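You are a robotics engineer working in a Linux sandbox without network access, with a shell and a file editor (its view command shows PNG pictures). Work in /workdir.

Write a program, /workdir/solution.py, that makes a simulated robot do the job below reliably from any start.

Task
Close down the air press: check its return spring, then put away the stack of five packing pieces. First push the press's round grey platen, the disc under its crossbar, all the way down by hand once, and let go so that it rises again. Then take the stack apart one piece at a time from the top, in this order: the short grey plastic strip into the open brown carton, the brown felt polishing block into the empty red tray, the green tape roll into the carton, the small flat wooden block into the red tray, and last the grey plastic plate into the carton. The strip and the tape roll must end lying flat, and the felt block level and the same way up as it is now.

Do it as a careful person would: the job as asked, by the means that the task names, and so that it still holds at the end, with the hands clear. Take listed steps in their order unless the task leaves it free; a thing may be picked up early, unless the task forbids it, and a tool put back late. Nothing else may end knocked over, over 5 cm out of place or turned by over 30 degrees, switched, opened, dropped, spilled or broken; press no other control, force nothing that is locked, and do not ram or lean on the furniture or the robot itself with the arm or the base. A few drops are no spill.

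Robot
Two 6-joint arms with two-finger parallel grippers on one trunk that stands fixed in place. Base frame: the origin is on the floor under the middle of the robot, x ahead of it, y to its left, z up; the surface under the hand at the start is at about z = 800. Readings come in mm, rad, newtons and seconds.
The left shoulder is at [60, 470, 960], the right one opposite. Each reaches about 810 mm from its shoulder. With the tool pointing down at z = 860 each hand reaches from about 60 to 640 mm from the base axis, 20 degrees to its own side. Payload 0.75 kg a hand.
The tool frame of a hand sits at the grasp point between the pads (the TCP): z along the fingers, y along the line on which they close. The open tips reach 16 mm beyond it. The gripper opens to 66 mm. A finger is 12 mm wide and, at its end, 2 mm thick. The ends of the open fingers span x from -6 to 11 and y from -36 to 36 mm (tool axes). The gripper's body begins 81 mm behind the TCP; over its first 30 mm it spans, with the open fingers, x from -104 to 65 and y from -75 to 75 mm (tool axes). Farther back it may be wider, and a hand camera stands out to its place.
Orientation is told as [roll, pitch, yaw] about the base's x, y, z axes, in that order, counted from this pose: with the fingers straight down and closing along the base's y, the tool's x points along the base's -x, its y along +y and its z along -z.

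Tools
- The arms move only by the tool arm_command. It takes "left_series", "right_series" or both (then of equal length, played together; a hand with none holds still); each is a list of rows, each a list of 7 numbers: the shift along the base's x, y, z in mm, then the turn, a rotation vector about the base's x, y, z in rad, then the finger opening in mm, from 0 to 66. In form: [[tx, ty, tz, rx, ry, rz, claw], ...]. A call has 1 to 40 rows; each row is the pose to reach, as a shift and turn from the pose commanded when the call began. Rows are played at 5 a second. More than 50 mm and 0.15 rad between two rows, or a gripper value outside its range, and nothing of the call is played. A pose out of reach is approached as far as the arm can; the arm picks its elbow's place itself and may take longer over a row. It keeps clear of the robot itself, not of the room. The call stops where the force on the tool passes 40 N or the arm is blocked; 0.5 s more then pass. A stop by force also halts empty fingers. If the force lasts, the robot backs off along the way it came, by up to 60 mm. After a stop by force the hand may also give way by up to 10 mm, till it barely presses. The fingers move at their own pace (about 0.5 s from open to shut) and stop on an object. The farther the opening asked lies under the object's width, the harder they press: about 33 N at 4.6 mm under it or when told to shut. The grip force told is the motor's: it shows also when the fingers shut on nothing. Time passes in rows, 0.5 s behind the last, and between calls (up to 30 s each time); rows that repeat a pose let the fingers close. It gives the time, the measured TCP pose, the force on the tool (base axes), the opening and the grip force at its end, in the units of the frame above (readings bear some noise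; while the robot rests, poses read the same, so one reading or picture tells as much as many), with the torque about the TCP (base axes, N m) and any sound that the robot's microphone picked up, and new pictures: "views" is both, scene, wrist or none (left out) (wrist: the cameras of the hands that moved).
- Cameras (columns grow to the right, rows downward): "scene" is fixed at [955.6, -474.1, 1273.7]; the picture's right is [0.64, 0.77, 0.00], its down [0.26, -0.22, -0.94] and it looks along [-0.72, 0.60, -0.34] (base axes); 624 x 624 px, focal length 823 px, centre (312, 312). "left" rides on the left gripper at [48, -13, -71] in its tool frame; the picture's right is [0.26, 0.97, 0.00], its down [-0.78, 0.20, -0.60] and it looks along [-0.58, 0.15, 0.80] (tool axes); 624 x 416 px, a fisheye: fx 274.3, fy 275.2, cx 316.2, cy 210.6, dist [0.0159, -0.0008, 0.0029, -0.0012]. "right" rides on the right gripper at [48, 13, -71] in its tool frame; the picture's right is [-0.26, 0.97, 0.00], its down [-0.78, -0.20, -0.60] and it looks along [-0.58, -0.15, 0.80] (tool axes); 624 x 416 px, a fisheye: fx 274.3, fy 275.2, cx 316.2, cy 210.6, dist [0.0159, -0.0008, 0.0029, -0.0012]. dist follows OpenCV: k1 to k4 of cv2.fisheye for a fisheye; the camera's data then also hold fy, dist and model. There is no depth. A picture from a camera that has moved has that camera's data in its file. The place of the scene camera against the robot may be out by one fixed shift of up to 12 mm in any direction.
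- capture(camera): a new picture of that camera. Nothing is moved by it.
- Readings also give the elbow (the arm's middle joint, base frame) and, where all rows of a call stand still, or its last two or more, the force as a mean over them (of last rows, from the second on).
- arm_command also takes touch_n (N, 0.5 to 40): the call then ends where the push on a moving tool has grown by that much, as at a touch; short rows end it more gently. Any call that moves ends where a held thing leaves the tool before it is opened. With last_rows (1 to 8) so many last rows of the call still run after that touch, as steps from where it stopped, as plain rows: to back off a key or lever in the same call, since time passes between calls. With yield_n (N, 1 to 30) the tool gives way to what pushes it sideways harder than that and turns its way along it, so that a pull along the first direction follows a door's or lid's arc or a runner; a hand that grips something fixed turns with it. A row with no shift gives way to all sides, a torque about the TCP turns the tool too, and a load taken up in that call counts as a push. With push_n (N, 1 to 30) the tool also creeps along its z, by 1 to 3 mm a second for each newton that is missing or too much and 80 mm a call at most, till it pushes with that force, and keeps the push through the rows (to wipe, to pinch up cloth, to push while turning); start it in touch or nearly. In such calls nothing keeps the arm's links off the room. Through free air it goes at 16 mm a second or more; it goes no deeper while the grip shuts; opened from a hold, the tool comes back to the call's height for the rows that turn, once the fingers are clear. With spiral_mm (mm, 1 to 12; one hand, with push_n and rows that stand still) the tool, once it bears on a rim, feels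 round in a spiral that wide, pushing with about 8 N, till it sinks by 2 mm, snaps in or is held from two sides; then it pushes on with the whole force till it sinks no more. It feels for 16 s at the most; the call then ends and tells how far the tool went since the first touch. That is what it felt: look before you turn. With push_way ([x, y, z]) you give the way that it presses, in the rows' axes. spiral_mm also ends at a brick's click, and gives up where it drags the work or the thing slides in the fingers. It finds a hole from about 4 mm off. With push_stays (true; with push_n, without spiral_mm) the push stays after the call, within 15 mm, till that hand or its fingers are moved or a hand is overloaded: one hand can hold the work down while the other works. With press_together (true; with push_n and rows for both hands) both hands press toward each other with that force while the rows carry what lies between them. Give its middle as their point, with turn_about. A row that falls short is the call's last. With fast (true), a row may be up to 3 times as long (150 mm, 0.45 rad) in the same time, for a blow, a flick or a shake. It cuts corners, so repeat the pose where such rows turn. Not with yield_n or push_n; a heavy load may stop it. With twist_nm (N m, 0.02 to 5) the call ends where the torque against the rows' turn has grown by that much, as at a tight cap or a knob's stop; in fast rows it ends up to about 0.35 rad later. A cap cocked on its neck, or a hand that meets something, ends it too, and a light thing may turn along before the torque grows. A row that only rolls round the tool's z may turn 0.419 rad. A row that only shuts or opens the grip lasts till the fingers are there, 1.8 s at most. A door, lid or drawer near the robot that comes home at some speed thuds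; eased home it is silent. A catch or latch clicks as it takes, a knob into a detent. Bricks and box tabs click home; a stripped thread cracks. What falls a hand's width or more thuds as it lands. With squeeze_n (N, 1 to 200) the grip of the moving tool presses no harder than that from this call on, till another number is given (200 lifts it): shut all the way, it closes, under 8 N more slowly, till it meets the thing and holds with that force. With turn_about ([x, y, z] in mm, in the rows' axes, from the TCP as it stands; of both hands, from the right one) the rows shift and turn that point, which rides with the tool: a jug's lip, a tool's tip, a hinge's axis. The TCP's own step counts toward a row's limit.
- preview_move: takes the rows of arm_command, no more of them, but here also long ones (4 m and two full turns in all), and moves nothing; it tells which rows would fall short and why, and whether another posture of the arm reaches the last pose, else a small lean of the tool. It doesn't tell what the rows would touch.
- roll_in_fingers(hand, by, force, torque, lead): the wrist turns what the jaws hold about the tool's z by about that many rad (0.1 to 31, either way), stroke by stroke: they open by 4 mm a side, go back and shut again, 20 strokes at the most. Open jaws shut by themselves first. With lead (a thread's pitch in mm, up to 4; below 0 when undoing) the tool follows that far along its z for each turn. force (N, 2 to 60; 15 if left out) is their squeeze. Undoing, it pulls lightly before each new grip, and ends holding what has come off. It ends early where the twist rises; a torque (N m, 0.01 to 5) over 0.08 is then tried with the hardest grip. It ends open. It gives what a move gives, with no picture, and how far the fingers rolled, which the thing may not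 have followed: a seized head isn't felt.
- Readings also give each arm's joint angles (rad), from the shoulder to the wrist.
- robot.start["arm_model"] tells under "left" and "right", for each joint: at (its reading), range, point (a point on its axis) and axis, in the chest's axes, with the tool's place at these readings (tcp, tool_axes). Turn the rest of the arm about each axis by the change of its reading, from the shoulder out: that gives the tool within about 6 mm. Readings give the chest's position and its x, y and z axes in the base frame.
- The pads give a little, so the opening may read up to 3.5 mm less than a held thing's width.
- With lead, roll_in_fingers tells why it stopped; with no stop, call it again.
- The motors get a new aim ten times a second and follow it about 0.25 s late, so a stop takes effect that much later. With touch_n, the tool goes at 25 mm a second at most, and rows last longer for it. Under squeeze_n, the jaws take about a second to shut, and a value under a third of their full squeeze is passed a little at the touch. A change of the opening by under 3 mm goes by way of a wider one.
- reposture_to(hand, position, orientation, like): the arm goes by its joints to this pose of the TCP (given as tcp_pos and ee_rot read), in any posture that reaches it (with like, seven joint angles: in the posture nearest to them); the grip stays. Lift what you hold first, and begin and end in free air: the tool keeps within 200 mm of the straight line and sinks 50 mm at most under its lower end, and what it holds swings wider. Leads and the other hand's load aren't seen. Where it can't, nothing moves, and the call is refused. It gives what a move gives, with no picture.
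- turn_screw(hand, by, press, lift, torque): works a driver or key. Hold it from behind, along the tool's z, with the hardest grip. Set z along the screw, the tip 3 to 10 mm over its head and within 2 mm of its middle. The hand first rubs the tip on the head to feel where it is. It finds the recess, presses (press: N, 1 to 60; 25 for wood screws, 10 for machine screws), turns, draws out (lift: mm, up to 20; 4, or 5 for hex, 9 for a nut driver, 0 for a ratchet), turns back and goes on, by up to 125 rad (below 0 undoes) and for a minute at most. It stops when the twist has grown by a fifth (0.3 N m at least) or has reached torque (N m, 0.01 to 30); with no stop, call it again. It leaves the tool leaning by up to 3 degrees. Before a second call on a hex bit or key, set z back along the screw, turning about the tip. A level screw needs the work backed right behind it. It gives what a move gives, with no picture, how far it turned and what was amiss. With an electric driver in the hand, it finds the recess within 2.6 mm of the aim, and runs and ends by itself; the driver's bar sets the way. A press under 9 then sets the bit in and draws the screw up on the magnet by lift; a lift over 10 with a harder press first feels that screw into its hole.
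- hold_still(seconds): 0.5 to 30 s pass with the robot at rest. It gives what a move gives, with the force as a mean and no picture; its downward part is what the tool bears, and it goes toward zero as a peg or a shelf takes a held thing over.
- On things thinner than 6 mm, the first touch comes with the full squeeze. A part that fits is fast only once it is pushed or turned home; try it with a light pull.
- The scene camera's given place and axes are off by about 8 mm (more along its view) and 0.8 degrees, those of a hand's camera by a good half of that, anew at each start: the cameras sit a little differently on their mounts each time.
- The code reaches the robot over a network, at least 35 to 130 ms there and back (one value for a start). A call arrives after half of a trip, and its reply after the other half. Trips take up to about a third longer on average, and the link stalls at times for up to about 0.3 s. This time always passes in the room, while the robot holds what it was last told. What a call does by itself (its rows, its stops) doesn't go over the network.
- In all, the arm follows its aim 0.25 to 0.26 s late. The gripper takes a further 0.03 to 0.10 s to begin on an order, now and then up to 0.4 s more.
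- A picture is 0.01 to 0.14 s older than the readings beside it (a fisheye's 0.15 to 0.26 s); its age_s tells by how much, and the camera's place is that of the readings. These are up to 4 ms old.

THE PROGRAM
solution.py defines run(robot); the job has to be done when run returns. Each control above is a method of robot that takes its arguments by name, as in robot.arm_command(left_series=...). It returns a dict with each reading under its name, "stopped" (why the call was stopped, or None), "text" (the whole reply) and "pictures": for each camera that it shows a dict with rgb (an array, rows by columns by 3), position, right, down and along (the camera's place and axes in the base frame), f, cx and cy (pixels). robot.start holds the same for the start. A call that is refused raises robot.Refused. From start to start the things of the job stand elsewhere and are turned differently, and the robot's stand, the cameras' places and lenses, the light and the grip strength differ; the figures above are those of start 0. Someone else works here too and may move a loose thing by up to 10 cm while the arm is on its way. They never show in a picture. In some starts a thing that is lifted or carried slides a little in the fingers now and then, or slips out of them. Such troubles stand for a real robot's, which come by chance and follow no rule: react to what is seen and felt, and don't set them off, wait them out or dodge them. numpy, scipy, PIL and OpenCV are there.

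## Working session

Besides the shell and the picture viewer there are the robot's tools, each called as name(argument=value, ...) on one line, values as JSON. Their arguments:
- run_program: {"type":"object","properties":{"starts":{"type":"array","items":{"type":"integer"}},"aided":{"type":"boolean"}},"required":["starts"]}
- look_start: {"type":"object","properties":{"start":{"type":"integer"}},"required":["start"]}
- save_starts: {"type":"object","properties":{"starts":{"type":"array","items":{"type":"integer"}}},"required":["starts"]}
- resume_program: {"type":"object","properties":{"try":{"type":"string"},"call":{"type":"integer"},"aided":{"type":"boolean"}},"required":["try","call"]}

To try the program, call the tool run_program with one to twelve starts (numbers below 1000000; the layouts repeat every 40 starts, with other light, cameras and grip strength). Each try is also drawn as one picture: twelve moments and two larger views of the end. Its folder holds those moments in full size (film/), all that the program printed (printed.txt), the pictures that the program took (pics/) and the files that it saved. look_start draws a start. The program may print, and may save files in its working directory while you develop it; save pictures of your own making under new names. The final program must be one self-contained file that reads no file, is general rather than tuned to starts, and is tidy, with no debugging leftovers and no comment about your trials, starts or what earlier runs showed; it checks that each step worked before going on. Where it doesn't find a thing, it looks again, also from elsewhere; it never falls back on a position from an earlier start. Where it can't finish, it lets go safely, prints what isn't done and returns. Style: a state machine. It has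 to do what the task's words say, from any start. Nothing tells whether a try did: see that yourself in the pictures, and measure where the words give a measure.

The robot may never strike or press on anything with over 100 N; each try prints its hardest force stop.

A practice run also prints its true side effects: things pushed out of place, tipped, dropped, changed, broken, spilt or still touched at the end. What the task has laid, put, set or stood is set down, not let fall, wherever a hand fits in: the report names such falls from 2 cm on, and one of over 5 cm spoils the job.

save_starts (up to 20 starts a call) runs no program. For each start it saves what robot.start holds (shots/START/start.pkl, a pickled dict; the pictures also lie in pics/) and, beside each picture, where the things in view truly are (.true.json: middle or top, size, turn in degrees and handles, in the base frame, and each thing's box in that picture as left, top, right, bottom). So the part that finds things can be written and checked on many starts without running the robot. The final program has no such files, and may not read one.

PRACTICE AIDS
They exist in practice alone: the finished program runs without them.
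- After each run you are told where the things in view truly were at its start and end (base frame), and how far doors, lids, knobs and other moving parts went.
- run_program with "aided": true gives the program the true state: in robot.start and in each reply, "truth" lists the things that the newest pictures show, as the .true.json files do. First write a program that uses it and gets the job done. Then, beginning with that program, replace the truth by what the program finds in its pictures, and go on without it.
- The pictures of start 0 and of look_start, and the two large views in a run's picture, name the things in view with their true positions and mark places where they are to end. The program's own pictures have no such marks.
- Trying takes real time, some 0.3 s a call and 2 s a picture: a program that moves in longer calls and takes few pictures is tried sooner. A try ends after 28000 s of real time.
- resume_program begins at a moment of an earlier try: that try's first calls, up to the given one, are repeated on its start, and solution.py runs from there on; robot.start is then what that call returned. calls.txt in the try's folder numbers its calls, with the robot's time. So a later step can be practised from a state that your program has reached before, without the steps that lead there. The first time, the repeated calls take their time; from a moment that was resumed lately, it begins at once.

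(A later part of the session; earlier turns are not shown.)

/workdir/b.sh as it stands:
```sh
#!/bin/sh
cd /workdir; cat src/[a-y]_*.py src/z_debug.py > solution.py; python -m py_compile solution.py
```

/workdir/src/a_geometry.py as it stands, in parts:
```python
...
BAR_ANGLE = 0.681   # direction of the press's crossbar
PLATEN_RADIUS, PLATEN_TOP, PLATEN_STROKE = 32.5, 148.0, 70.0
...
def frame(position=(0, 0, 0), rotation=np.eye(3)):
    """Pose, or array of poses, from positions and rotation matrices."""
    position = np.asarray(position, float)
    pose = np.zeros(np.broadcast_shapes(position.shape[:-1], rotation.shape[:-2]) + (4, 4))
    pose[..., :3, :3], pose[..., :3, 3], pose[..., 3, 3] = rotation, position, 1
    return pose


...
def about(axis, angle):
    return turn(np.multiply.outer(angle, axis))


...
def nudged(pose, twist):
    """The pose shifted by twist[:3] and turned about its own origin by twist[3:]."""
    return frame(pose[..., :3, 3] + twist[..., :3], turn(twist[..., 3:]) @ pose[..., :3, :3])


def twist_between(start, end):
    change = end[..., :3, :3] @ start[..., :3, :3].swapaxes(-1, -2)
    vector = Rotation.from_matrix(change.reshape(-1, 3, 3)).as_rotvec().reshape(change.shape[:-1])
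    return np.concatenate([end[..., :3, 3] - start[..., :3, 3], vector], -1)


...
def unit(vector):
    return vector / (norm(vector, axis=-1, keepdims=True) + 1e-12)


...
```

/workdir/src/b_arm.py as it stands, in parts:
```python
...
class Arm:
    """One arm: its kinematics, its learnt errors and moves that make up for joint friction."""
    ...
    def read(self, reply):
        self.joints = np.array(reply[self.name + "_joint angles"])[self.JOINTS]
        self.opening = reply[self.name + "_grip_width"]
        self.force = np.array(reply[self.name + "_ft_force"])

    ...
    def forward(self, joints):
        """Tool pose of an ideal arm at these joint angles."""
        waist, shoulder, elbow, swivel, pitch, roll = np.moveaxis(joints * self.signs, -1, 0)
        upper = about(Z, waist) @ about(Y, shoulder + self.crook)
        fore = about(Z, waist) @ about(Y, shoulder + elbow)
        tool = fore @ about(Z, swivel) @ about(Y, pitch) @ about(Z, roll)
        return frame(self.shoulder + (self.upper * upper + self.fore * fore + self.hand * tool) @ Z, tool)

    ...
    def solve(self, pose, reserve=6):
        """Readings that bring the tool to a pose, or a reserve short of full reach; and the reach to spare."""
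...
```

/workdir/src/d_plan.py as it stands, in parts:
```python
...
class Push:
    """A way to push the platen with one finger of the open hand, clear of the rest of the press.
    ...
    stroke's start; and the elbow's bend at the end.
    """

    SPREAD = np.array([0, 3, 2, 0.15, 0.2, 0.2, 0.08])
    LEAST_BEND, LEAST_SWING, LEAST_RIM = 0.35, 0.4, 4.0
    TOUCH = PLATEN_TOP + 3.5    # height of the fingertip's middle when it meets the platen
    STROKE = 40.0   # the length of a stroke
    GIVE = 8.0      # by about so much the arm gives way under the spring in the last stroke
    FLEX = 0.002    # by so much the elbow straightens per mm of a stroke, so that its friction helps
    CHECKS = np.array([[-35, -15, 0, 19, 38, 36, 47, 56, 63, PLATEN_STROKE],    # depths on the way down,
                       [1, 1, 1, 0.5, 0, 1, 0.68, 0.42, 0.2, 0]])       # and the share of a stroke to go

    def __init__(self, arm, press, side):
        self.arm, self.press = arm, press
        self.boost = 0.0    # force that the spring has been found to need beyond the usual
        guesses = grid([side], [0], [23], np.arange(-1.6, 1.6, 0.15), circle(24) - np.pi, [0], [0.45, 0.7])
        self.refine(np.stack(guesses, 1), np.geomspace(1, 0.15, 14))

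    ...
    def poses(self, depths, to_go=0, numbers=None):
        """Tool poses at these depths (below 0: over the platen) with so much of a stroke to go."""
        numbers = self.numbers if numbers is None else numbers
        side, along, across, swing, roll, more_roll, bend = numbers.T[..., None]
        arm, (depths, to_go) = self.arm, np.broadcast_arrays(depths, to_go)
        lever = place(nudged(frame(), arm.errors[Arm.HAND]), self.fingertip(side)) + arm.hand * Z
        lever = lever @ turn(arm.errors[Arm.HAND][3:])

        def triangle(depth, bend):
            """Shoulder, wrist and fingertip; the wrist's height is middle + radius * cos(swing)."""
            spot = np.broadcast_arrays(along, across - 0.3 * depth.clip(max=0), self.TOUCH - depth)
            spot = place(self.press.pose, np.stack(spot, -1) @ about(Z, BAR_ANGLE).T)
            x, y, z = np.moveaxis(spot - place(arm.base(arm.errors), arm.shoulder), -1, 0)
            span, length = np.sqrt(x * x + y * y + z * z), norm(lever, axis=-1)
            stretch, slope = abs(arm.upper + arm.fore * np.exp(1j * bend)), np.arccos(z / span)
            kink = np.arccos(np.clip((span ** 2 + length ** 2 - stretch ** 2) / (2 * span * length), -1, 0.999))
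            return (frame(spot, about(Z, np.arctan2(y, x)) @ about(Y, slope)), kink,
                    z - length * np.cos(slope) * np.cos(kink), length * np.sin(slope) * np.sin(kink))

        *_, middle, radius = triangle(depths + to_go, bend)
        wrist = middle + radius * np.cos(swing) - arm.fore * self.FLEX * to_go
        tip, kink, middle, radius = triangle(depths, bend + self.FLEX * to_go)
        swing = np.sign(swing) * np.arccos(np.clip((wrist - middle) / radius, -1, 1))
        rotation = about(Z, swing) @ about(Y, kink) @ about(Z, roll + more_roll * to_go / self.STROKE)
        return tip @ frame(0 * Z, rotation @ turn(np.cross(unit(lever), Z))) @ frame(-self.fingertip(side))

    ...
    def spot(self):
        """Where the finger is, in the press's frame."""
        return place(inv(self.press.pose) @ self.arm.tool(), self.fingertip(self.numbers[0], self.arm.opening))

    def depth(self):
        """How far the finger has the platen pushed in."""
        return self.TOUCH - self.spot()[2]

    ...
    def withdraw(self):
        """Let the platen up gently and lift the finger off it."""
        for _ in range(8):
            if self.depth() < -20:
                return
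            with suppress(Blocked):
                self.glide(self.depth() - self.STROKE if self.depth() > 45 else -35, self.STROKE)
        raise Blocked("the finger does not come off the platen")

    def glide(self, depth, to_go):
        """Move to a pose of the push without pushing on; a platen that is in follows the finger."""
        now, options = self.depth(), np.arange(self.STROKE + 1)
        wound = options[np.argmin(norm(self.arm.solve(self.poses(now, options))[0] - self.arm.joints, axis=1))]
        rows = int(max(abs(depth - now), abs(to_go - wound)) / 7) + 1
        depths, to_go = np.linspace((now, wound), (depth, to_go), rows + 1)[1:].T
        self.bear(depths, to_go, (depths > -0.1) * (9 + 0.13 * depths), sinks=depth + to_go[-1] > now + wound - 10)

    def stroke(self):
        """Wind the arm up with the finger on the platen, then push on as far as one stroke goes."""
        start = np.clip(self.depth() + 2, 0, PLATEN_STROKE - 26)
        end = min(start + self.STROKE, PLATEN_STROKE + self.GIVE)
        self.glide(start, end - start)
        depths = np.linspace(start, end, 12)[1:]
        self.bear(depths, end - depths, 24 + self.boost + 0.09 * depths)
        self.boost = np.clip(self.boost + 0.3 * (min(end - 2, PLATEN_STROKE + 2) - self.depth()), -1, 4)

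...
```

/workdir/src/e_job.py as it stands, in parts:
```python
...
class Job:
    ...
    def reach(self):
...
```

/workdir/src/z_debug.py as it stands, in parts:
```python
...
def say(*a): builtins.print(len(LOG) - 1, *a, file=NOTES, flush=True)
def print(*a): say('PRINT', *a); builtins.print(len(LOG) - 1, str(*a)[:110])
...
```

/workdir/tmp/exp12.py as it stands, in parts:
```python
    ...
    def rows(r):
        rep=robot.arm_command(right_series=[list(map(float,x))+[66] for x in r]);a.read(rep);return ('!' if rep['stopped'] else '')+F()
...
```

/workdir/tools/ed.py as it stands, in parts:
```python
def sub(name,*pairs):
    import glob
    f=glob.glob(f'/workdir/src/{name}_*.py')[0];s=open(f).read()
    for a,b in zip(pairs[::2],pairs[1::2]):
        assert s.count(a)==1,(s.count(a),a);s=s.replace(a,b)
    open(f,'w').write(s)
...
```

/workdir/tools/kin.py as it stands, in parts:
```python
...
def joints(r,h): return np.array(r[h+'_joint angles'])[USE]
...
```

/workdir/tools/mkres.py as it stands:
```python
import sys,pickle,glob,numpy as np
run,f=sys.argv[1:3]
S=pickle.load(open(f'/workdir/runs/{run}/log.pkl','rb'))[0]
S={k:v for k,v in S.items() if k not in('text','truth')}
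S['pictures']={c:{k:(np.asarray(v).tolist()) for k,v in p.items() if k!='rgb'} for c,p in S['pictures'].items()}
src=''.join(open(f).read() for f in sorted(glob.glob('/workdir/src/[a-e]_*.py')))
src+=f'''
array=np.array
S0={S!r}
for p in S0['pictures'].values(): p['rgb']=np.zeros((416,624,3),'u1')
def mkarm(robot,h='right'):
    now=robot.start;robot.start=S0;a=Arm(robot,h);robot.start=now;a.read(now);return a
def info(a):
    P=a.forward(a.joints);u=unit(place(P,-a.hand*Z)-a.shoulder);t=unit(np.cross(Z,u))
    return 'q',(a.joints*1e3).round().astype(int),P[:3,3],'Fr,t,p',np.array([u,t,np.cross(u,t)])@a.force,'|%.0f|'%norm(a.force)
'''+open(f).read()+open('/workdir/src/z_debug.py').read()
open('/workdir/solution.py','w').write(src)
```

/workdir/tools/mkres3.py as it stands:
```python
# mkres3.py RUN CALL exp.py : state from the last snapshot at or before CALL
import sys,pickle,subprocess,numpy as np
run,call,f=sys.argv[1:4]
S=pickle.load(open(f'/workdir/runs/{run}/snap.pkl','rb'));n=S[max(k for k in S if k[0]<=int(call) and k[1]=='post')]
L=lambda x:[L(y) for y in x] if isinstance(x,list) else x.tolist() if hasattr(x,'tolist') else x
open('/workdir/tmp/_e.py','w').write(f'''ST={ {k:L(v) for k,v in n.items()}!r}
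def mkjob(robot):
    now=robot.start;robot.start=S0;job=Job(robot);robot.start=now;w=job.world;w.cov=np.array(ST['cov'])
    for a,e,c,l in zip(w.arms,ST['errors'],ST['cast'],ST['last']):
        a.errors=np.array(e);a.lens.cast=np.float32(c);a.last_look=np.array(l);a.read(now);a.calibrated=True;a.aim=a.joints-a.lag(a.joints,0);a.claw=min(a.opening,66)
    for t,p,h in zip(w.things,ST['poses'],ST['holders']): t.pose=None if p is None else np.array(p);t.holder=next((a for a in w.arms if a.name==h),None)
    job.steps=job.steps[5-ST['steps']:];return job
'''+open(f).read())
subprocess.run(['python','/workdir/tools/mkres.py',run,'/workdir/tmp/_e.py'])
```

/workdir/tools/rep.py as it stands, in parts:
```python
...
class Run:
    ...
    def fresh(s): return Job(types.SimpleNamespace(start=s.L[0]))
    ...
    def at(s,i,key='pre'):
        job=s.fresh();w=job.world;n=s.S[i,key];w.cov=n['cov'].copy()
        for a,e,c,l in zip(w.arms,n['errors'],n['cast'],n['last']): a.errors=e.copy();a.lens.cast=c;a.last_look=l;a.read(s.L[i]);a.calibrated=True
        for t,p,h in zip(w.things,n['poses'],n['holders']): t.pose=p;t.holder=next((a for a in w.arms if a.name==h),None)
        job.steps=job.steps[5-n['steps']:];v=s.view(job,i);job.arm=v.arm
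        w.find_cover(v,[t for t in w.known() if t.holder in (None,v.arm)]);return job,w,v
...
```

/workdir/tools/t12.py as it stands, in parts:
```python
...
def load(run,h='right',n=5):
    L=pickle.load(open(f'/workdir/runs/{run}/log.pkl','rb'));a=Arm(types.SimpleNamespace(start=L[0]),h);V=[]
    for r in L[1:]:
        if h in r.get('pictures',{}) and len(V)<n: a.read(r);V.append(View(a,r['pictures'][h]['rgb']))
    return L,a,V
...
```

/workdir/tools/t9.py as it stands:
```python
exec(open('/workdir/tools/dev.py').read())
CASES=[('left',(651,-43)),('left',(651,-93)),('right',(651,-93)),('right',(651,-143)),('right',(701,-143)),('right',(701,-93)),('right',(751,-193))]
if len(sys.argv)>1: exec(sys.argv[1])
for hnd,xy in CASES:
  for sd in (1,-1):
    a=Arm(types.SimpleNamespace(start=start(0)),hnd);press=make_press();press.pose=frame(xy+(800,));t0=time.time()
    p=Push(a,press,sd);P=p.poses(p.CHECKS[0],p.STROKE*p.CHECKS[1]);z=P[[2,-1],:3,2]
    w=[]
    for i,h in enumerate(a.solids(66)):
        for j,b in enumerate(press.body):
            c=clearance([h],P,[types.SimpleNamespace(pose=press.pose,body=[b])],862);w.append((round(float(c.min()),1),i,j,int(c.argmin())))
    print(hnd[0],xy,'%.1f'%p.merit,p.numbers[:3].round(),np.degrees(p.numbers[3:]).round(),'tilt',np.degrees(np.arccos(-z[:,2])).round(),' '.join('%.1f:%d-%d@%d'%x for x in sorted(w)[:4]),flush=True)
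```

```bash
cd /workdir && cat tools/rep.py | head -40; cat > tmp/fa.py <<'E'
exec(open('/workdir/tools/rep.py').read().split("if __name__")[0])
from scipy.optimize import least_squares
np.set_printoptions(precision=1,suppress=True,linewidth=200)
run=sys.argv[1];h='right'
R=Run(run);job,w,v=R.at(28,'post');a=job.arms[0];L=R.L
a.errors=np.zeros(30)
def torques(r):
    a.read(r);P=a.forward(a.joints+1e-5*np.eye(7,6,-1))
    J=twist_between(P[0],P[1:])/1e-5
    return a.joints.copy(),J@np.r_[a.force,1e3*np.array(r[h+'_ft_torque'])]
idx=[];rows=[]
for i,r in enumerate(L):
    if i and r['stopped']: break
    if i==0 or h+'_series' in r['args']:
        idx.append(i);rows.append(np.zeros(6) if i==0 else np.array(r['args'][h+'_series'][-1][:6]))
Q,T=map(np.array,zip(*[torques(L[i]) for i in idx]))
def aims(x):
    P=a.forward(Q[0]+x);o=[]
    for row in rows: P=nudged(P,row);o.append(P)
    return a.solve(np.array(o),0)[0]
ld=np.array([norm(a.reach(q)[:2])/500 for q in Q])
def res(p):
    A=aims(p[:6]);sag=p[12:18]*np.c_[0*ld+1,ld,np.ones((len(ld),4))]
    return (Q-A-T/(1e3*p[6:12])-sag)
s=least_squares(lambda p:res(p).ravel()*1e3,np.r_[np.zeros(6),Arm.STIFFNESS/1e3,Arm.SAG],x_scale=np.r_[[1e-3]*6,[1]*6,[1e-3]*6],loss='soft_l1')
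print(len(idx),s.x[:6]*1e3,s.x[6:12],s.x[12:]*1e3);r=res(s.x)*1e3;print(r.std(0))
for k,i in enumerate(idx):
    if i<42: print(i,r[k],(Q-aims(s.x[:6]))[k]*1e3,T[k]/1e3)
E
python tmp/fa.py 041_start42
```

```text
exec(open('/workdir/tools/dev.py').read())
class Run:
    def __init__(s,run):
        d=glob.glob(f'/workdir/runs/{run}')[0];s.L=pickle.load(open(d+'/log.pkl','rb'));s.S=pickle.load(open(d+'/snap.pkl','rb'))
        s.pics=[i for i,r in enumerate(s.L) if i and r.get('pictures')]
    def fresh(s): return Job(types.SimpleNamespace(start=s.L[0]))
    def view(s,job,i):
        h,=s.L[i]['pictures'];a=next(a for a in job.arms if a.name==h);a.read(s.L[i]);return View(a,s.L[i]['pictures'][h]['rgb'])
    def at(s,i,key='pre'):
        job=s.fresh();w=job.world;n=s.S[i,key];w.cov=n['cov'].copy()
        for a,e,c,l in zip(w.arms,n['errors'],n['cast'],n['last']): a.errors=e.copy();a.lens.cast=c;a.last_look=l;a.read(s.L[i]);a.calibrated=True
        for t,p,h in zip(w.things,n['poses'],n['holders']): t.pose=p;t.holder=next((a for a in w.arms if a.name==h),None)
        job.steps=job.steps[5-n['steps']:];v=s.view(job,i);job.arm=v.arm
        w.find_cover(v,[t for t in w.known() if t.holder in (None,v.arm)]);return job,w,v
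def brief(P): return 'None' if P is None else '%s y%.0f t%.0f' % (P[:3, 3], np.degrees(np.arctan2(P[1, 0], P[0, 0])), np.degrees(np.arccos(min(P[2, 2], 1))))
if __name__=='__main__':
    R=Run(sys.argv[1]);T=[]
    for i in sys.argv[2:]:
        key='pre' if i.endswith('p') else 'post';i=int(i.rstrip('p'))
        job,w,v=R.at(i,key if (i,key) in R.S else 'pre');T.append(overlay(w,v,v.rgb,k=1 if len(sys.argv)>3 else 2))
    sheet(T,min(2,len(T)))Traceback (most recent call last):
  File "/workdir/tmp/fa.py", line 5, in <module>
    R=Run(run);job,w,v=R.at(28,'post');a=job.arms[0];L=R.L
                       ~~~~^^^^^^^^^^^
  File "<string>", line 10, in at
KeyError: (28, 'post')
```

```bash
cd /workdir && sed -i "s/job,w,v=R.at(28,'post');/job=R.fresh();/" tmp/fa.py && python tmp/fa.py 041_start42; python - <<'E'
import pickle
L=pickle.load(open('/workdir/runs/041_start15/log.pkl','rb'))
for i in (32,34): print(L[i]['text'])
E
```

```text
130 [ -2.4 -10.3  -6.9   0.5  -0.9 295.9] [  1547.7    204.3    472.9    191.1 122604.1     27. ] [   1.3   20.1    8.1    0.2   -1.  -297.9]
[ 2.3 13.9  5.4  6.6  6.9  5. ]
0 [ 1.1 -1.4 -1.3 -0.8  1.9  2.7] [   2.4   10.3    6.9   -0.5    0.9 -295.9] [ 0.1 -0.2  0.1  0.   0.2 -0. ]
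2 [ 1.4 -1.7  2.9  0.5 -3.5 -0.6] [   2.7    5.7    5.1    1.1   -4.5 -300.5] [-0.  -2.1 -2.8  0.1 -0.9 -0.1]
3 [ 1.5 -2.6  1.9  0.7 -3.6  0.1] [   2.7    5.7    5.1    1.1   -4.5 -300.5] [-0.1 -1.9 -2.3  0.  -0.6 -0.1]
4 [ 3.9 -3.9  2.5 -0.8 -0.6  3.8] [   5.2    0.8    4.5   -0.7   -1.6 -292.9] [ 0.1 -1.4 -2.8 -0.  -0.7  0. ]
5 [ 3.7 -4.2  1.7 -1.7 -0.6  4.3] [   5.2    0.8    4.5   -0.7   -1.6 -292.9] [ 0.4 -1.3 -2.5  0.2 -0.4  0. ]
6 [-1.4 -3.2 -3.7  2.4  4.9  2.1] [  -0.5    1.7   -0.2    1.4    3.9 -293.9] [-0.5 -2.4 -2.2 -0.2 -0.2  0.1]
7 [-1.7 -3.6 -1.5  1.1  4.9  2.1] [  -0.5    1.7    1.8    1.4    3.9 -293.9] [-0.  -2.3 -2.3  0.  -0.3  0.1]
8 [ -2.  -32.2  -7.9   1.9   0.   -1.1] [  -1.     7.1   14.2    2.8   -0.9 -301.6] [-0.5  3.6  6.6  0.1  6.  -0.1]
9 [  0.  -30.5 -11.5  -0.1   0.    1.5] [   1.     9.1    9.2    0.8   -0.9 -299.6] [-0.5  3.7  6.   0.1  5.2 -0.1]
10 [ 2.9  2.8 -3.3  7.1  4.3  1.4] [   4.2   15.     1.9    6.8    3.3 -296.1] [ 0.1 -1.1 -1.4 -0.1 -0.7  0. ]
11 [ 2.8  1.1 -5.   4.   4.3 -1. ] [   4.2   15.     1.9    4.8    3.3 -296.1] [ 0.2 -0.7 -0.6  0.1 -0.3  0.1]
12 [ 5.9  7.  -0.9 -4.1 -0.6  8.8] [   7.2   14.4   -0.7   -2.7   -1.6 -287.3] [ 0.  -0.1 -3.7  0.2 -2.4  0. ]
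24 [ 3.3 -0.4  2.1 11.3  3.9 -8.2] [   4.9    3.7    4.5    7.6    3.  -303.2] [ 0.5 -3.5 -2.7 -0.7 -0.4  0.1]
25 [ 3.9 -4.9 -1.7  8.9  3.9 -8.4] [   4.9    5.7    4.5    7.6    3.  -303.2] [-0.5 -2.1 -0.9 -0.3  0.6  0.1]
26 [  3.8 -18.3  -8.4   0.4   2.7   1.2] [   2.    11.6    9.9    3.6    1.7 -299.3] [-4.7  1.4  4.9  0.6  4.9 -0.1]
27 [  3.1 -12.2  -8.5   3.3   4.7   0.3] [   2.    11.6    7.9    5.6    3.7 -299.3] [-3.7  0.2  3.9  0.4  4.5 -0. ]
28 [  3.5 -16.9   1.2   4.2   3.4  -4.2] [   2.3    6.9   17.7    6.1    2.5 -306.8] [-3.8  0.1  4.   0.3  5.1 -0.1]
29 [  2.2   6.9  13.9 -21.   -6.6   0.6] [   6.3  -28.6    1.   -36.4   -7.6 -313.1] [  4.5 -12.   -9.9  -3.   -4.1  -0.4]
30 [  3.7 -22.2  -4.3 -34.7 -39.8  -5.3] [   4.4  -63.5   -8.6  -47.5  -40.7 -341.2] [ -0.9 -13.2  -5.8  -2.5   0.   -1. ]
31 [  0.8   8.6  -3.9  -7.5   6.3 -22.3] [   3.2  -48.8  -16.9  -25.1    5.4 -334.1] [  1.8 -16.5 -10.   -3.4  -1.5  -0.4]
32 [  6.4  -0.1  -0.8 -45.4 -40.    0.6] [   8.1  -78.9  -19.1  -64.   -40.9 -346.9] [  0.8 -20.9 -12.5  -3.6  -3.4  -1.3]
33 [ -3.4   3.9  -6.1  -0.8  -0.6 -17.7] [  -2.   -14.7   -9.9  -11.1   -1.6 -326.5] [ 0.3 -8.6 -5.6 -2.  -1.4 -0.3]
34 [ -0.4   8.5 -13.8  -0.4   8.  -10.3] [   0.5   31.    -3.6   -1.3    7.1 -315.7] [-0.7 -0.2  1.  -0.2  1.3 -0.2]
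35 [-3.   7.3  2.2 -0.1  3.7 -2. ] [  -1.    51.4   12.9    3.8    2.8 -299.9] [ 1.1  4.3  1.3  0.7 -1.5  0. ]
36 [-2.3  7.2 -0.6  0.   3.7  0.6] [  -1.    51.4   11.9    3.8    2.8 -298.9] [ 0.1  4.3  2.1  0.7 -0.3 -0. ]
37 [-5.6 18.8  1.5 10.8 -5.7 -0.4] [  -2.2   47.8    1.5    7.7   -6.7 -297. ] [ 3.4  1.6 -3.8 -0.6 -4.7  0. ]
38 [-3.5 -4.5 -1.7 -1.9  6.8  4.4] [  -2.6    0.3    1.    -0.2    5.8 -295.2] [-0.6 -2.5 -2.5  0.3 -0.5 -0. ]
39 [-3.8 -5.1  0.1 -2.6  6.8  5.1] [  -2.6    0.3    3.    -0.2    5.8 -295.2] [-0.1 -2.4 -2.4  0.4 -0.4 -0.1]
40 [-2.4 -1.6 -2.1 -6.3  4.5  7.4] [  -1.7    3.8    0.3   -4.1    3.5 -290.4] [-0.9 -2.5 -2.7  0.4 -0.7  0. ]
41 [-2.4 -3.2 -0.7 -6.3  3.5  2.6] [  -1.7    3.8    2.3   -4.1    2.5 -292.4] [-0.8 -2.1 -2.4  0.4 -0.6  0.1]
time: 133.4
left_tcp_pos: [250.4, 450.4, 1105.3]
left_ee_rot: [0.01, -0.01, -0.019]
left_ft_force: [4.7, -2.0, 5.1]
left_ft_torque: [0.16, 0.42, 0.06]
left_grip_width: 66.0
left_finger_force: 0.1
left_joint angles: [0.115, -0.546, 0.0, 1.923, -0.012, 1.754, 0.093]
left_elbow: [-44.1, 482.1, 1247.2]
right_tcp_pos: [610.8, -48.3, 910.4]
right_ee_rot: [-0.637, -0.782, 0.746]
right_ft_force: [14.7, 15.0, 3.0]
right_ft_torque: [0.07, 0.19, 0.18]
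right_grip_width: 66.0
right_finger_force: 0.1
right_joint angles: [0.84, 0.995, 0.0, 0.74, -0.93, 0.935, 0.761]
right_elbow: [249.9, -257.8, 1073.1]
right joints allow a turn about the tool's z of: [2.269, -3.84]
chest position: [-0.1, -0.1, 960.0]
chest axes: [[1.0, 0.0, 0.0002], [0.0, 1.0, 0.0], [-0.0002, 0.0, 1.0]]
stops so far: 1, the hardest at 40 N
stopped in row 4 (right hand): the force on the tool passed its limit at 40 N (the readings are from after the stop); the commanded pose is now the measured one
time: 136.5
left_tcp_pos: [250.4, 450.5, 1105.2]
left_ee_rot: [0.009, -0.011, -0.017]
left_ft_force: [0.0, -2.4, 0.8]
left_ft_torque: [0.13, -0.06, 0.02]
left_grip_width: 66.0
left_finger_force: 0.1
left_joint angles: [0.113, -0.546, 0.0, 1.923, -0.01, 1.754, 0.093]
left_elbow: [-44.1, 482.1, 1247.2]
right_tcp_pos: [610.8, -48.6, 910.4]
right_ee_rot: [-0.491, -0.712, 0.7]
right_ft_force: [-2.6, -1.7, 5.1]
right_ft_torque: [-0.05, -0.2, -0.02]
right_grip_width: 66.0
right_finger_force: 0.0
right_joint angles: [0.806, 0.984, 0.0, 0.696, -0.717, 0.937, 0.572]
right_elbow: [256.0, -265.9, 1077.0]
right joints allow a turn about the tool's z of: [2.443, -3.491]
chest position: [-0.2, -0.1, 960.0]
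chest axes: [[1.0, 0.0, 0.0004], [0.0, 1.0, 0.0], [-0.0004, 0.0, 1.0]]
stops so far: 2, the hardest at 40 N
stopped in row 6 (right hand): the force on the tool passed its limit at 40 N (the readings are from after the stop); the commanded pose is now the measured one
```

```bash
cd /workdir && cat > tmp/fa.py <<'E'
exec(open('/workdir/tools/rep.py').read().split("if __name__")[0])
from scipy.optimize import least_squares
np.set_printoptions(precision=1,suppress=True,linewidth=200)
run=sys.argv[1];h='right'
R=Run(run);job=R.fresh();a=job.arms[0];L=R.L
def torques(r):
    a.read(r);P=a.forward(a.joints+1e-5*np.eye(7,6,-1))@frame(-a.hand*Z)
    J=twist_between(P[0],P[1:])/1e-5
    return a.joints.copy(),J@np.r_[a.force,1e3*np.array(r[h+'_ft_torque'])]
idx=[];rows=[]
for i,r in enumerate(L):
    if i and r['stopped']: break
    if i==0 or h+'_series' in r['args']:
        idx.append(i);rows.append(np.zeros(6) if i==0 else np.array(r['args'][h+'_series'][-1][:6]))
Q,T=map(np.array,zip(*[torques(L[i]) for i in idx]))
def aims(x):
    P=a.forward(Q[0]+x);o=[]
    for row in rows: P=nudged(P,row);o.append(P)
    return a.solve(np.array(o),0)[0]
ld=np.array([norm(a.reach(q)[:2])/500 for q in Q]);free=np.array([not 29<=i<=34 for i in idx])
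def res(p):
    A=aims(p[:6]);sag=p[12:18]*np.c_[0*ld,ld,1+0*ld,np.zeros((len(ld),3))]
    return (Q-A-T*p[6:12]*1e-6-sag)
s=least_squares(lambda p:res(p)[free].ravel()*1e3,np.r_[np.zeros(6),1e6/Arm.STIFFNESS,Arm.SAG],x_scale=np.r_[[1e-3]*6,[1]*6,[1e-3]*6],loss='soft_l1')
print(len(idx),s.x[:6]*1e3,1e3/s.x[6:12],s.x[12:]*1e3);r=res(s.x)*1e3;print(r[free].std(0))
for k,i in enumerate(idx):
    if i<42 or k%6==0: print(i,r[k],(Q-aims(s.x[:6]))[k]*1e3,T[k]/1e3)
E
python tmp/fa.py 041_start42
```

```text
130 [ -0.9 -11.3  -5.6   0.9  -1.7  -1.4] [266.9 153.7 252.4  75.9 140.5  57.1] [-44.7  19.6   7.2   0.    0.    0. ]
[1.9 3.4 5.  3.4 4.  4.2]
0 [ 0.5  1.2 -1.3 -0.7  1.2  1.7] [ 0.9 11.3  5.6 -0.9  1.7  1.4] [ 0.1 -0.4 -0.1 -0.   0.1 -0. ]
2 [ 1.5 -5.5  3.6 -0.6 -5.9 -1.8] [ 1.4  5.9  4.5  0.8 -3.7 -2.7] [-0.  -0.9 -1.6  0.1  0.3 -0.1]
3 [ 1.8 -4.7  2.9 -0.7 -5.9 -1.5] [ 1.4  5.9  4.5  0.8 -3.7 -2.7] [-0.1 -1.  -1.4  0.1  0.3 -0.1]
4 [ 3.5 -7.7  4.1 -1.3 -3.9  3.9] [ 3.5  1.   4.  -1.  -1.3  4.5] [ 0.  -0.4 -1.8  0.   0.4  0. ]
5 [ 2.3 -6.8  3.4 -0.7 -3.9  4.2] [ 3.5  1.   4.  -1.  -1.3  4.5] [ 0.3 -0.5 -1.7 -0.   0.4  0. ]
6 [ 0.3 -1.6 -0.6  1.1  2.1  3.1] [-1.7  1.6 -0.4  1.   3.9  4. ] [-0.5 -2.  -1.8 -0.   0.2  0.1]
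7 [-1.5 -2.7  1.3  1.   2.2  3.1] [-1.7  1.6  1.6  1.   3.9  4. ] [-0.  -1.9 -1.8  0.   0.2  0.1]
8 [-2.1  3.5  5.8  1.3  2.  -2.4] [-2.2  6.9 14.3  3.1 -0.3 -3.6] [-0.  -2.7  0.3  0.1 -0.3 -0.1]
9 [-0.  -1.1 -0.3 -0.7  1.4 -0.2] [-0.2  8.9  9.3  1.1 -0.3 -1.6] [-0.  -1.7  0.6  0.1 -0.2 -0.1]
10 [ 3.1  1.6 -2.2  6.   5.2  1.3] [ 2.9 14.9  1.6  7.2  3.7  1.5] [-0.  -0.6 -0.9  0.1 -0.2  0. ]
11 [ 2.2  2.5 -3.5  3.7  5.8  0.2] [ 2.9 14.9  1.6  5.2  3.7  1.5] [ 0.2 -0.7 -0.5  0.1 -0.3  0.1]
12 [ 5.  -4.3 -2.6 -1.4  0.9  9.3] [ 5.7 15.9 -2.  -3.2 -1.6 10.1] [ 0.2  2.  -1.7 -0.1 -0.3  0. ]
24 [ 3.8  0.3  3.3  5.9  0.5 -6.5] [ 3.9  4.2  3.4  7.8  2.8 -5.1] [ 0.  -2.6 -1.8  0.1  0.3  0.1]
25 [ 4.6 -1.3 -0.8  6.1  0.6 -6.6] [ 3.9  6.2  3.4  7.8  2.8 -5.1] [-0.2 -2.  -0.8  0.1  0.3  0.1]
26 [ 3.   2.2 -6.   5.6  4.7 -0.7] [ 1.1 12.7  7.6  4.3  2.  -1.9] [-0.5 -1.8  1.6 -0.1 -0.4 -0.1]
27 [ 0.4  8.1 -5.6  7.8  6.2 -1.1] [ 1.1 12.7  5.6  6.3  4.  -1.9] [ 0.2 -2.7  1.  -0.1 -0.3 -0. ]
28 [ 1.1  3.2  3.2  8.8  0.7 -7.4] [ 1.4  8.2 15.   7.   2.9 -9.6] [ 0.1 -2.7  1.2 -0.1  0.3 -0.1]
29 [  1.2   0.4  13.6 -28.6 -12.   -8.5] [  5.4 -27.3  -1.6 -35.5  -7.1 -15.9] [ 1.1 -7.7 -5.7 -0.5  0.7 -0.4]
30 [  3.1   1.8   4.1 -30.5 -35.9 -25.6] [  3.7 -61.9 -12.2 -47.2 -39.  -43.5] [  0.1 -13.3  -5.9  -1.3  -0.4  -1. ]
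31 [ -2.   17.6   1.  -17.2   3.5 -30.4] [  2.4 -47.6 -19.5 -24.4   5.9 -36.9] [  1.2 -13.5  -7.   -0.5   0.3  -0.4]
32 [  4.8  13.4   6.2 -38.6 -37.3 -25.8] [  7.3 -77.4 -22.4 -63.7 -39.3 -49.2] [  0.7 -17.5  -9.1  -1.9  -0.3  -1.3]
33 [ -1.6   7.4  -4.9  -6.4  -0.3 -24.2] [ -2.8 -13.5 -12.6 -10.4  -1.  -29.3] [-0.3 -6.7 -3.8 -0.3 -0.1 -0.3]
34 [ -2.1  16.5 -14.1   4.3   8.4 -15.1] [ -0.4  32.3  -6.3  -0.4   7.6 -18.6] [ 0.5 -1.1  0.1 -0.4 -0.1 -0.2]
35 [-1.1  0.6 -3.1  3.8  4.4 -2.8] [-1.9 52.8 10.2  4.8  3.2 -2.8] [-0.2  4.6  1.5  0.1 -0.2  0. ]
36 [-0.8  4.6 -4.9  5.4  4.2 -1. ] [-1.9 52.8  9.2  4.8  3.2 -1.8] [-0.3  4.   1.7 -0.  -0.1 -0. ]
37 [-2.   2.  -1.1  6.6 -4.3  0.3] [-3.2 48.3  0.4  8.  -6.9  1. ] [-0.3  4.  -1.4  0.1 -0.4  0. ]
38 [-2.8 -5.3 -0.4  1.4  3.6  3.9] [-3.7  0.6  0.2 -0.4  6.3  3.1] [-0.2 -1.7 -1.7 -0.1  0.4 -0. ]
39 [-4.5 -5.7  1.3  1.4  3.8  4.2] [-3.7  0.6  2.2 -0.4  6.3  3.1] [ 0.2 -1.6 -1.6 -0.1  0.4 -0.1]
40 [-1.1 -3.6 -1.  -4.6  1.4  7.9] [-2.8  4.  -0.5 -4.3  4.   7.9] [-0.4 -1.4 -1.7  0.   0.4  0. ]
41 [-1.2 -5.2  0.1 -4.9  0.4  4.6] [-2.8  4.   1.5 -4.3  3.   5.9] [-0.4 -1.2 -1.5  0.   0.4  0.1]
42 [-1.4 -0.8  1.9 -1.3  3.5  6.1] [-2.   2.8  1.7 -2.4  6.1  5.5] [-0.2 -2.  -1.9 -0.1  0.4 -0. ]
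48 [ 1.2  6.2 -0.1  2.8  5.4 -2.2] [ 3.2  8.9 13.4  1.4  2.9 -3.9] [ 0.5 -2.9  1.6 -0.1 -0.4 -0.1]
54 [ 0.9  1.1  2.8 -4.7 -2.1  1.4] [ 1.7  4.5 16.3 -6.5 -4.9 -0.1] [ 0.2 -2.8  1.6 -0.1 -0.4 -0.1]
60 [-0.2 -1.5 -5.4  1.1  5.9  1. ] [ 0.4  5.6 -3.4  2.3  8.5  1.8] [ 0.2 -1.9 -1.3  0.1  0.4  0. ]
66 [ 0.5 -1.6  3.  -3.3 -4.4  6.1] [ 1.8 42.4 19.3 -1.9 -6.9  5.9] [ 0.4  3.8  2.3  0.1 -0.4 -0. ]
72 [ 2.2  2.5 -5.1  0.9  4.2 -0.7] [ 3.2  5.7 11.2  1.7  3.5  0.5] [ 0.2 -1.9  2.3  0.1 -0.1  0.1]
78 [ 5.1  2.5 -1.5 -5.3 -1.8  9.1] [ 2.4 37.  13.8 -4.2 -4.5  9.9] [-0.7  2.9  2.   0.1 -0.4  0. ]
84 [ -2.2   5.4   0.2   0.2  -3.  -10.5] [ -1.6  -0.1  -2.9   1.6   0.1 -11.9] [ 0.2 -3.8 -2.6  0.1  0.4 -0.1]
90 [ 0.7 -7.3 11.  -1.7 -4.9 -2.9] [ 1.   4.5 23.9 -1.6 -7.2 -2.8] [ 0.1 -1.7  1.4  0.  -0.3  0. ]
96 [ 0.5  4.5 -2.5 -1.1  3.   1.8] [-0.4 11.2  2.5 -2.5  4.2  2. ] [-0.3 -2.5 -0.6 -0.1  0.2  0. ]
102 [ 1.9  1.1 -3.3  0.9 -1.2  1.3] [ 2.7 13.4  0.2  1.3  1.3  2.3] [ 0.2 -1.2 -1.   0.   0.3  0.1]
108 [ 0.5  2.  -4.6  2.7  1.9 -1.8] [-0.  46.3 12.   3.7 -0.7 -2.6] [-0.1  3.7  2.4  0.1 -0.4 -0. ]
114 [-1.4  0.  -4.2 -1.2  2.2  3.6] [-3.5  5.5 -3.9 -2.4  4.9  3.2] [-0.6 -1.4 -1.7 -0.1  0.4 -0. ]
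120 [ 0.3 -0.4 -0.7  2.  -3.1 -4.4] [-1.2 34.3 16.5  3.  -5.6 -3.7] [-0.4  3.1  2.5  0.1 -0.3  0. ]
126 [ 1.7  3.7 -3.9 -0.2  2.8 -1.6] [ 0.8  7.   3.1  2.  -1.5 -2.3] [-0.2 -2.1 -0.   0.2 -0.6 -0. ]
132 [-0.1 -0.1  5.1 -0.  -2.4 -0.7] [ 2.   7.3  5.5 -1.1  0.3 -1.3] [ 0.6 -2.1 -1.7 -0.1  0.4 -0. ]
138 [-0.9  0.1  0.9 -0.3  1.5 -4.8] [-0.1 11.7  9.4  1.2 -1.  -3.6] [ 0.2 -1.5  0.3  0.1 -0.3  0.1]
```

```bash
cd /workdir && cat tools/ed.py; cat > tmp/e.py <<'E'
from ed import *
sub('d','''    FLEX = 0.002    # by so much the elbow straightens per mm of a stroke, so that its friction helps
''','''    LIFT = 0.5      # by so much the wrist rises per mm of a stroke, so that the arm's friction helps
    KNEE = 0.001    # by so much the elbow straightens per mm that the wrist rises
    FLEX = 0.0005
    ROWS = 11
''')
sub('d','''        *_, middle, radius = triangle(depths + to_go, bend)
        wrist = middle + radius * np.cos(swing) - arm.fore * self.FLEX * to_go
''','''        bend = bend + self.KNEE * (depths + to_go - PLATEN_STROKE)
        *_, middle, radius = triangle(depths + to_go, bend)
        wrist = middle + radius * np.cos(swing) - self.LIFT * to_go
''')
sub('d','np.linspace(start, end, 12)[1:]','np.linspace(start, end, self.ROWS + 1)[1:]')
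sub('d','self.glide(self.depth() - self.STROKE if self.depth() > 45 else -35, self.STROKE)','self.glide(-5 if self.depth() > 15 else -35, self.STROKE)')
E
PYTHONPATH=tools python tmp/e.py; ./b.sh; python tools/t9.py
cat > tmp/exp17.py <<'E'
def run(robot):
    job=mkjob(robot);a=job.arm=job.arms[0];p=Push(a,job.press,-1);say('R',p.merit,p.numbers*[1,1,1,57,57,57,100])
    def do(f,*x,**k):
        try: f(*x,**k);return True
        except Setback as e: return False
    def short(ok):
        u=unit(a.reach(a.joints));t=unit(np.cross(Z,u));o=p.spot()@about(Z,BAR_ANGLE)
        return '%.0f@%.0f F%.0f,%.0f'%(p.depth(),o[1],u@a.force,np.cross(u,t)@a.force)+'T'*('thud' in LOG[-1]['text']) if ok else 'X%s/%d'%((LOG[-1]['stopped'] or '')[15:17].strip(),len(LOG[-1]['args']['right_series']))
    for rep in range(4):
      for p.LIFT,p.KNEE,p.FLEX in ((.5,.001,.0005),(.5,.002,.001),(.25,.0015,.0004),(0,.001,0),(.65,0.0005,.002)):
        out=[];p.boost=0
        for i in range(4):
            if do(a.move,p.poses([-9],40)[0],8,within=2.5): break
        for k in range(5):
            ok=do(p.stroke);out.append(short(ok))
            if ok and p.depth()>64 or p.depth()>77 or norm(p.spot()[:2])>38: break
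        n0=len(LOG);ok=do(p.withdraw)
        say('R',p.LIFT,p.KNEE,' | '.join(out),'W',sum(bool(l['stopped']) for l in LOG[n0:]))
        if not ok: return
E
python tools/mkres3.py 041_start14 28 tmp/exp17.py; sed -n 25,34p runs/041_start14/calls.txt | cut -c1-150
```

```text
def sub(name,*pairs):
    import glob
    f=glob.glob(f'/workdir/src/{name}_*.py')[0];s=open(f).read()
    for a,b in zip(pairs[::2],pairs[1::2]):
        assert s.count(a)==1,(s.count(a),a);s=s.replace(a,b)
    open(f,'w').write(s)
def cut(name,a,b,new):
    import glob
    f=glob.glob(f'/workdir/src/{name}_*.py')[0];s=open(f).read();assert s.count(a)==1,(s.count(a),a);i=s.index(a);j=s.index(b,i) if b else len(s)
    open(f,'w').write(s[:i]+new+s[j:])
l (651, -43) 6.2 [ 1. -1. 25.] [  25. -141.  -25.   44.] tilt [91. 74.] 6.1:1-5@9 6.4:0-0@4 6.6:0-4@6 8.2:1-6@4
l (651, -43) 6.5 [-1.  5. 24.] [ 25.  42. -22.  45.] tilt [92. 77.] 6.1:1-0@7 6.2:1-4@6 6.7:0-5@9 7.6:0-6@4
l (651, -93) 2.1 [ 1. -4. 28.] [-32. -50.  41.  27.] tilt [93. 77.] 3.4:0-4@4 4.8:0-11@0 5.3:0-10@0 5.3:5-12@1
l (651, -93) 3.0 [-1.  5. 27.] [ 26.  36. -29.  26.] tilt [93. 76.] 6.0:0-5@4 7.3:0-6@3 7.9:4-6@1 8.5:4-5@1
r (651, -93) 2.6 [ 1.  9. 25.] [ -33. -158.   13.   26.] tilt [60. 41.] 5.1:4-5@9 5.2:4-0@9 5.2:5-5@9 5.7:1-0@9
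r (651, -93) 3.5 [ -1. -10.  24.] [-33.  25.  15.  30.] tilt [61. 41.] 5.4:0-0@9 6.2:6-6@9 6.2:9-5@9 6.3:4-5@9
r (651, -143) 6.9 [ 1.  3. 23.] [ -34. -159.    9.   37.] tilt [57. 38.] 7.7:1-0@9 9.9:4-5@9 9.9:5-5@9 10.4:4-0@9
r (651, -143) 4.2 [-1. -6. 24.] [-33.  21.  13.  44.] tilt [60. 41.] 5.6:7-10@4 5.6:9-5@9 6.6:6-5@9 7.0:6-6@4
r (701, -143) 1.6 [ 1. 10. 25.] [ -28. -164.   15.   22.] tilt [60. 42.] 4.4:4-0@9 4.4:4-5@9 4.4:5-5@9 4.9:1-0@9
r (701, -143) 3.0 [-1. -8. 25.] [-29.  17.  13.  28.] tilt [60. 42.] 5.2:0-0@9 5.4:4-5@9 5.6:4-0@9 5.6:9-5@9
r (701, -93) -4.3 [ 1. -7. 27.] [ -24. -140.    9.   20.] tilt [63. 46.] -2.6:4-1@9 -2.5:4-5@8 -1.3:4-0@9 -1.3:4-7@9
r (701, -93) -2.8 [-1.  3. 29.] [-27.  19.  22.  20.] tilt [66. 48.] -1.3:4-5@9 -1.1:4-0@9 -0.2:9-5@9 1.7:0-0@9
r (751, -193) -1.1 [ 1. -2. 28.] [-52. -35.  11.  21.] tilt [87. 69.] 0.1:6-6@9 0.3:4-5@9 0.3:9-5@9 1.4:9-6@9
r (751, -193) 1.0 [-1. -6. 26.] [-24.  16.  21.  22.] tilt [63. 45.] 3.6:4-5@9 3.6:9-5@9 3.7:0-0@9 4.0:4-0@9
25 118.7 s arm_command
26 123.0 s arm_command
27 124.1 s arm_command
28 127.6 s arm_command
29 128.8 s arm_command
30 130.1 s arm_command
31 132.3 s arm_command
32 134.3 s arm_command
33 136.6 s arm_command
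34 137.6 s arm_command
```

```bash
cd /workdir && python tools/mkres3.py 041_start15 28 tmp/exp17.py
```

```text
(no output)
```

resume_program(try="041_start15", call=28)

```text
start 15: the program ran to its end; ended at 558 s after 219 calls; force stops 42, the hardest at 42 N; side effects: none; picture: runs/045_start15/film.png
truly, at the start (base frame, mm): press platen middle [651.0, -93.0, 946.0], slid to -0.0 (shut 0.0, open 70.0); short grey plastic strip middle [360.0, -80.0, 882.0], turned -90.0 degrees; coaster carton middle [386.0, 65.0, 822.0], turned 135.0 degrees; felt polishing block middle [360.0, -80.0, 858.0], turned -90.0 degrees; red parts tray middle [329.0, -277.0, 816.0], turned 178.0 degrees; insulating tape middle [360.0, -80.0, 832.0], turned -90.0 degrees; wooden packing piece middle [360.0, -80.0, 819.0], turned -90.0 degrees; grey plastic plate middle [360.0, -80.0, 807.0], turned -90.0 degrees; clamp pad middle [527.0, -184.0, 830.0], slid to -0.0 (shut 0.0, open 30.0); pine blank middle [572.0, 197.0, 834.0], turned -88.0 degrees; pine blank middle [571.0, 197.0, 822.0], turned -88.0 degrees; pine blank middle [572.0, 197.0, 810.0], turned -90.0 degrees; black suction head middle [653.0, -345.0, 885.0], turned -90.0 degrees; blue parts box middle [570.0, 255.0, 822.0], turned -90.0 degrees; fittings drawer middle [356.0, -7.0, 675.0], slid to 0.0 (shut 0.0, open 340.0)
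truly, at the end (base frame, mm): press platen middle [651.0, -93.0, 946.0], slid to -0.0 (shut 0.0, open 70.0); short grey plastic strip middle [360.0, -80.0, 882.0], turned -90.0 degrees; coaster carton middle [386.0, 65.0, 822.0], turned 135.0 degrees; felt polishing block middle [360.0, -80.0, 858.0], turned -90.0 degrees; red parts tray middle [329.0, -277.0, 816.0], turned 178.0 degrees; insulating tape middle [360.0, -80.0, 832.0], turned -90.0 degrees; wooden packing piece middle [360.0, -80.0, 819.0], turned -90.0 degrees; grey plastic plate middle [360.0, -80.0, 807.0], turned -90.0 degrees; grooved pine coaster middle [669.0, -215.0, 864.0], turned -90.0 degrees; clamp pad middle [527.0, -184.0, 830.0], slid to -0.0 (shut 0.0, open 30.0); pine blank middle [572.0, 197.0, 834.0], turned -88.0 degrees; pine blank middle [571.0, 197.0, 822.0], turned -88.0 degrees; blue glue dauber middle [690.0, 195.0, 826.0], turned -80.0 degrees; transfer pusher middle [681.0, -319.0, 873.0], slid to -0.0 (shut 0.0, open 122.0); black suction head middle [653.0, -345.0, 885.0], turned -90.0 degrees; blue parts box middle [570.0, 255.0, 822.0], turned -90.0 degrees
truly, parts that move: press platen slides from 0 (shut) to 70 (open) mm: -0 at the start, -0 to 70 on the way, -0 at the end; clamp pad slides from 0 (shut) to 30 (open) mm: -0 at the start, -0 to -0 on the way, -0 at the end; fittings drawer slides from 0 (shut) to 340 (open) mm: 0 at the start, 0 to 0 on the way, 0 at the end; transfer pusher slides from 0 (shut) to 122 (open) mm: -0 at the start, -0 to -0 on the way, -0 at the end; black vacuum lever turns from -25 (shut) to 25 (open) degrees: -25 at the start, -25 to -25 on the way, -25 at the end
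```

```bash
cd /workdir; grep ' R ' runs/045*/notes.txt | cut -d' ' -f3- | sort -s -k1,2; tail -3 runs/045*/notes.txt
```

```text
0 0.001 X12/12 | X11/12 | X3/12 | 67@26 F6,28T W 0
0 0.001 X6/12 | X12/12 | X8/12 | X5/12 | X11/12 W 0
0 0.001 X9/12 | X3/12 | X8/12 | X2/12 | X2/12 W 0
0 0.001 29@25 F-12,27 | X3/12 | X7/12 | 69@25 F18,31T W 0
0.25 0.0015 34@26 F-10,26 | X3/12 | 70@26 F23,30T W 0
0.25 0.0015 38@24 F5,21 | X12/12 | X3/12 | X12/12 | X11/12 W 0
0.25 0.0015 35@26 F-0,23 | X4/12 | X4/12 | X5/12 | X6/12 W 0
0.25 0.0015 X9/12 | X9/12 | X12/12 | 69@26 F23,29 W 0
0.5 0.001 X9/12 | 62@26 F10,23 | X3/12 | X3/3 | X7/12 W 0
0.5 0.001 X12/12 | 69@24 F19,27T W 0
0.5 0.001 X7/12 | 51@25 F10,21 | 70@25 F4,31T W 1
0.5 0.001 43@25 F-1,20 | X10/12 | 69@26 F17,27 W 0
0.5 0.002 X12/12 | 68@26 F28,23T W 0
0.5 0.002 42@25 F12,20 | 69@26 F-7,30T W 0
0.5 0.002 X11/12 | X12/12 | 70@26 F21,30T W 0
0.5 0.002 X12/12 | X12/12 | X8/12 | 69@24 F9,29 W 0
0.65 0.0005 36@26 F7,23 | 69@25 F-0,31T W 0
0.65 0.0005 34@26 F14,24 | X12/12 | 69@26 F15,32 W 0
0.65 0.0005 38@25 F-6,22 | 69@24 F-1,31T W 0
0.65 0.0005 33@25 F-9,23 | 69@25 F18,29T W 0
3.3485639244360863 [ -1.   -8.7  24.1 -33.7  24.    9.4  51.8]
219  d-44.0 at -6,36 F-10,-7
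219 R 0.65 0.0005 33@25 F-9,23 | 69@25 F18,29T W 0
219 wall robot 718 all 729 cpu 7
```

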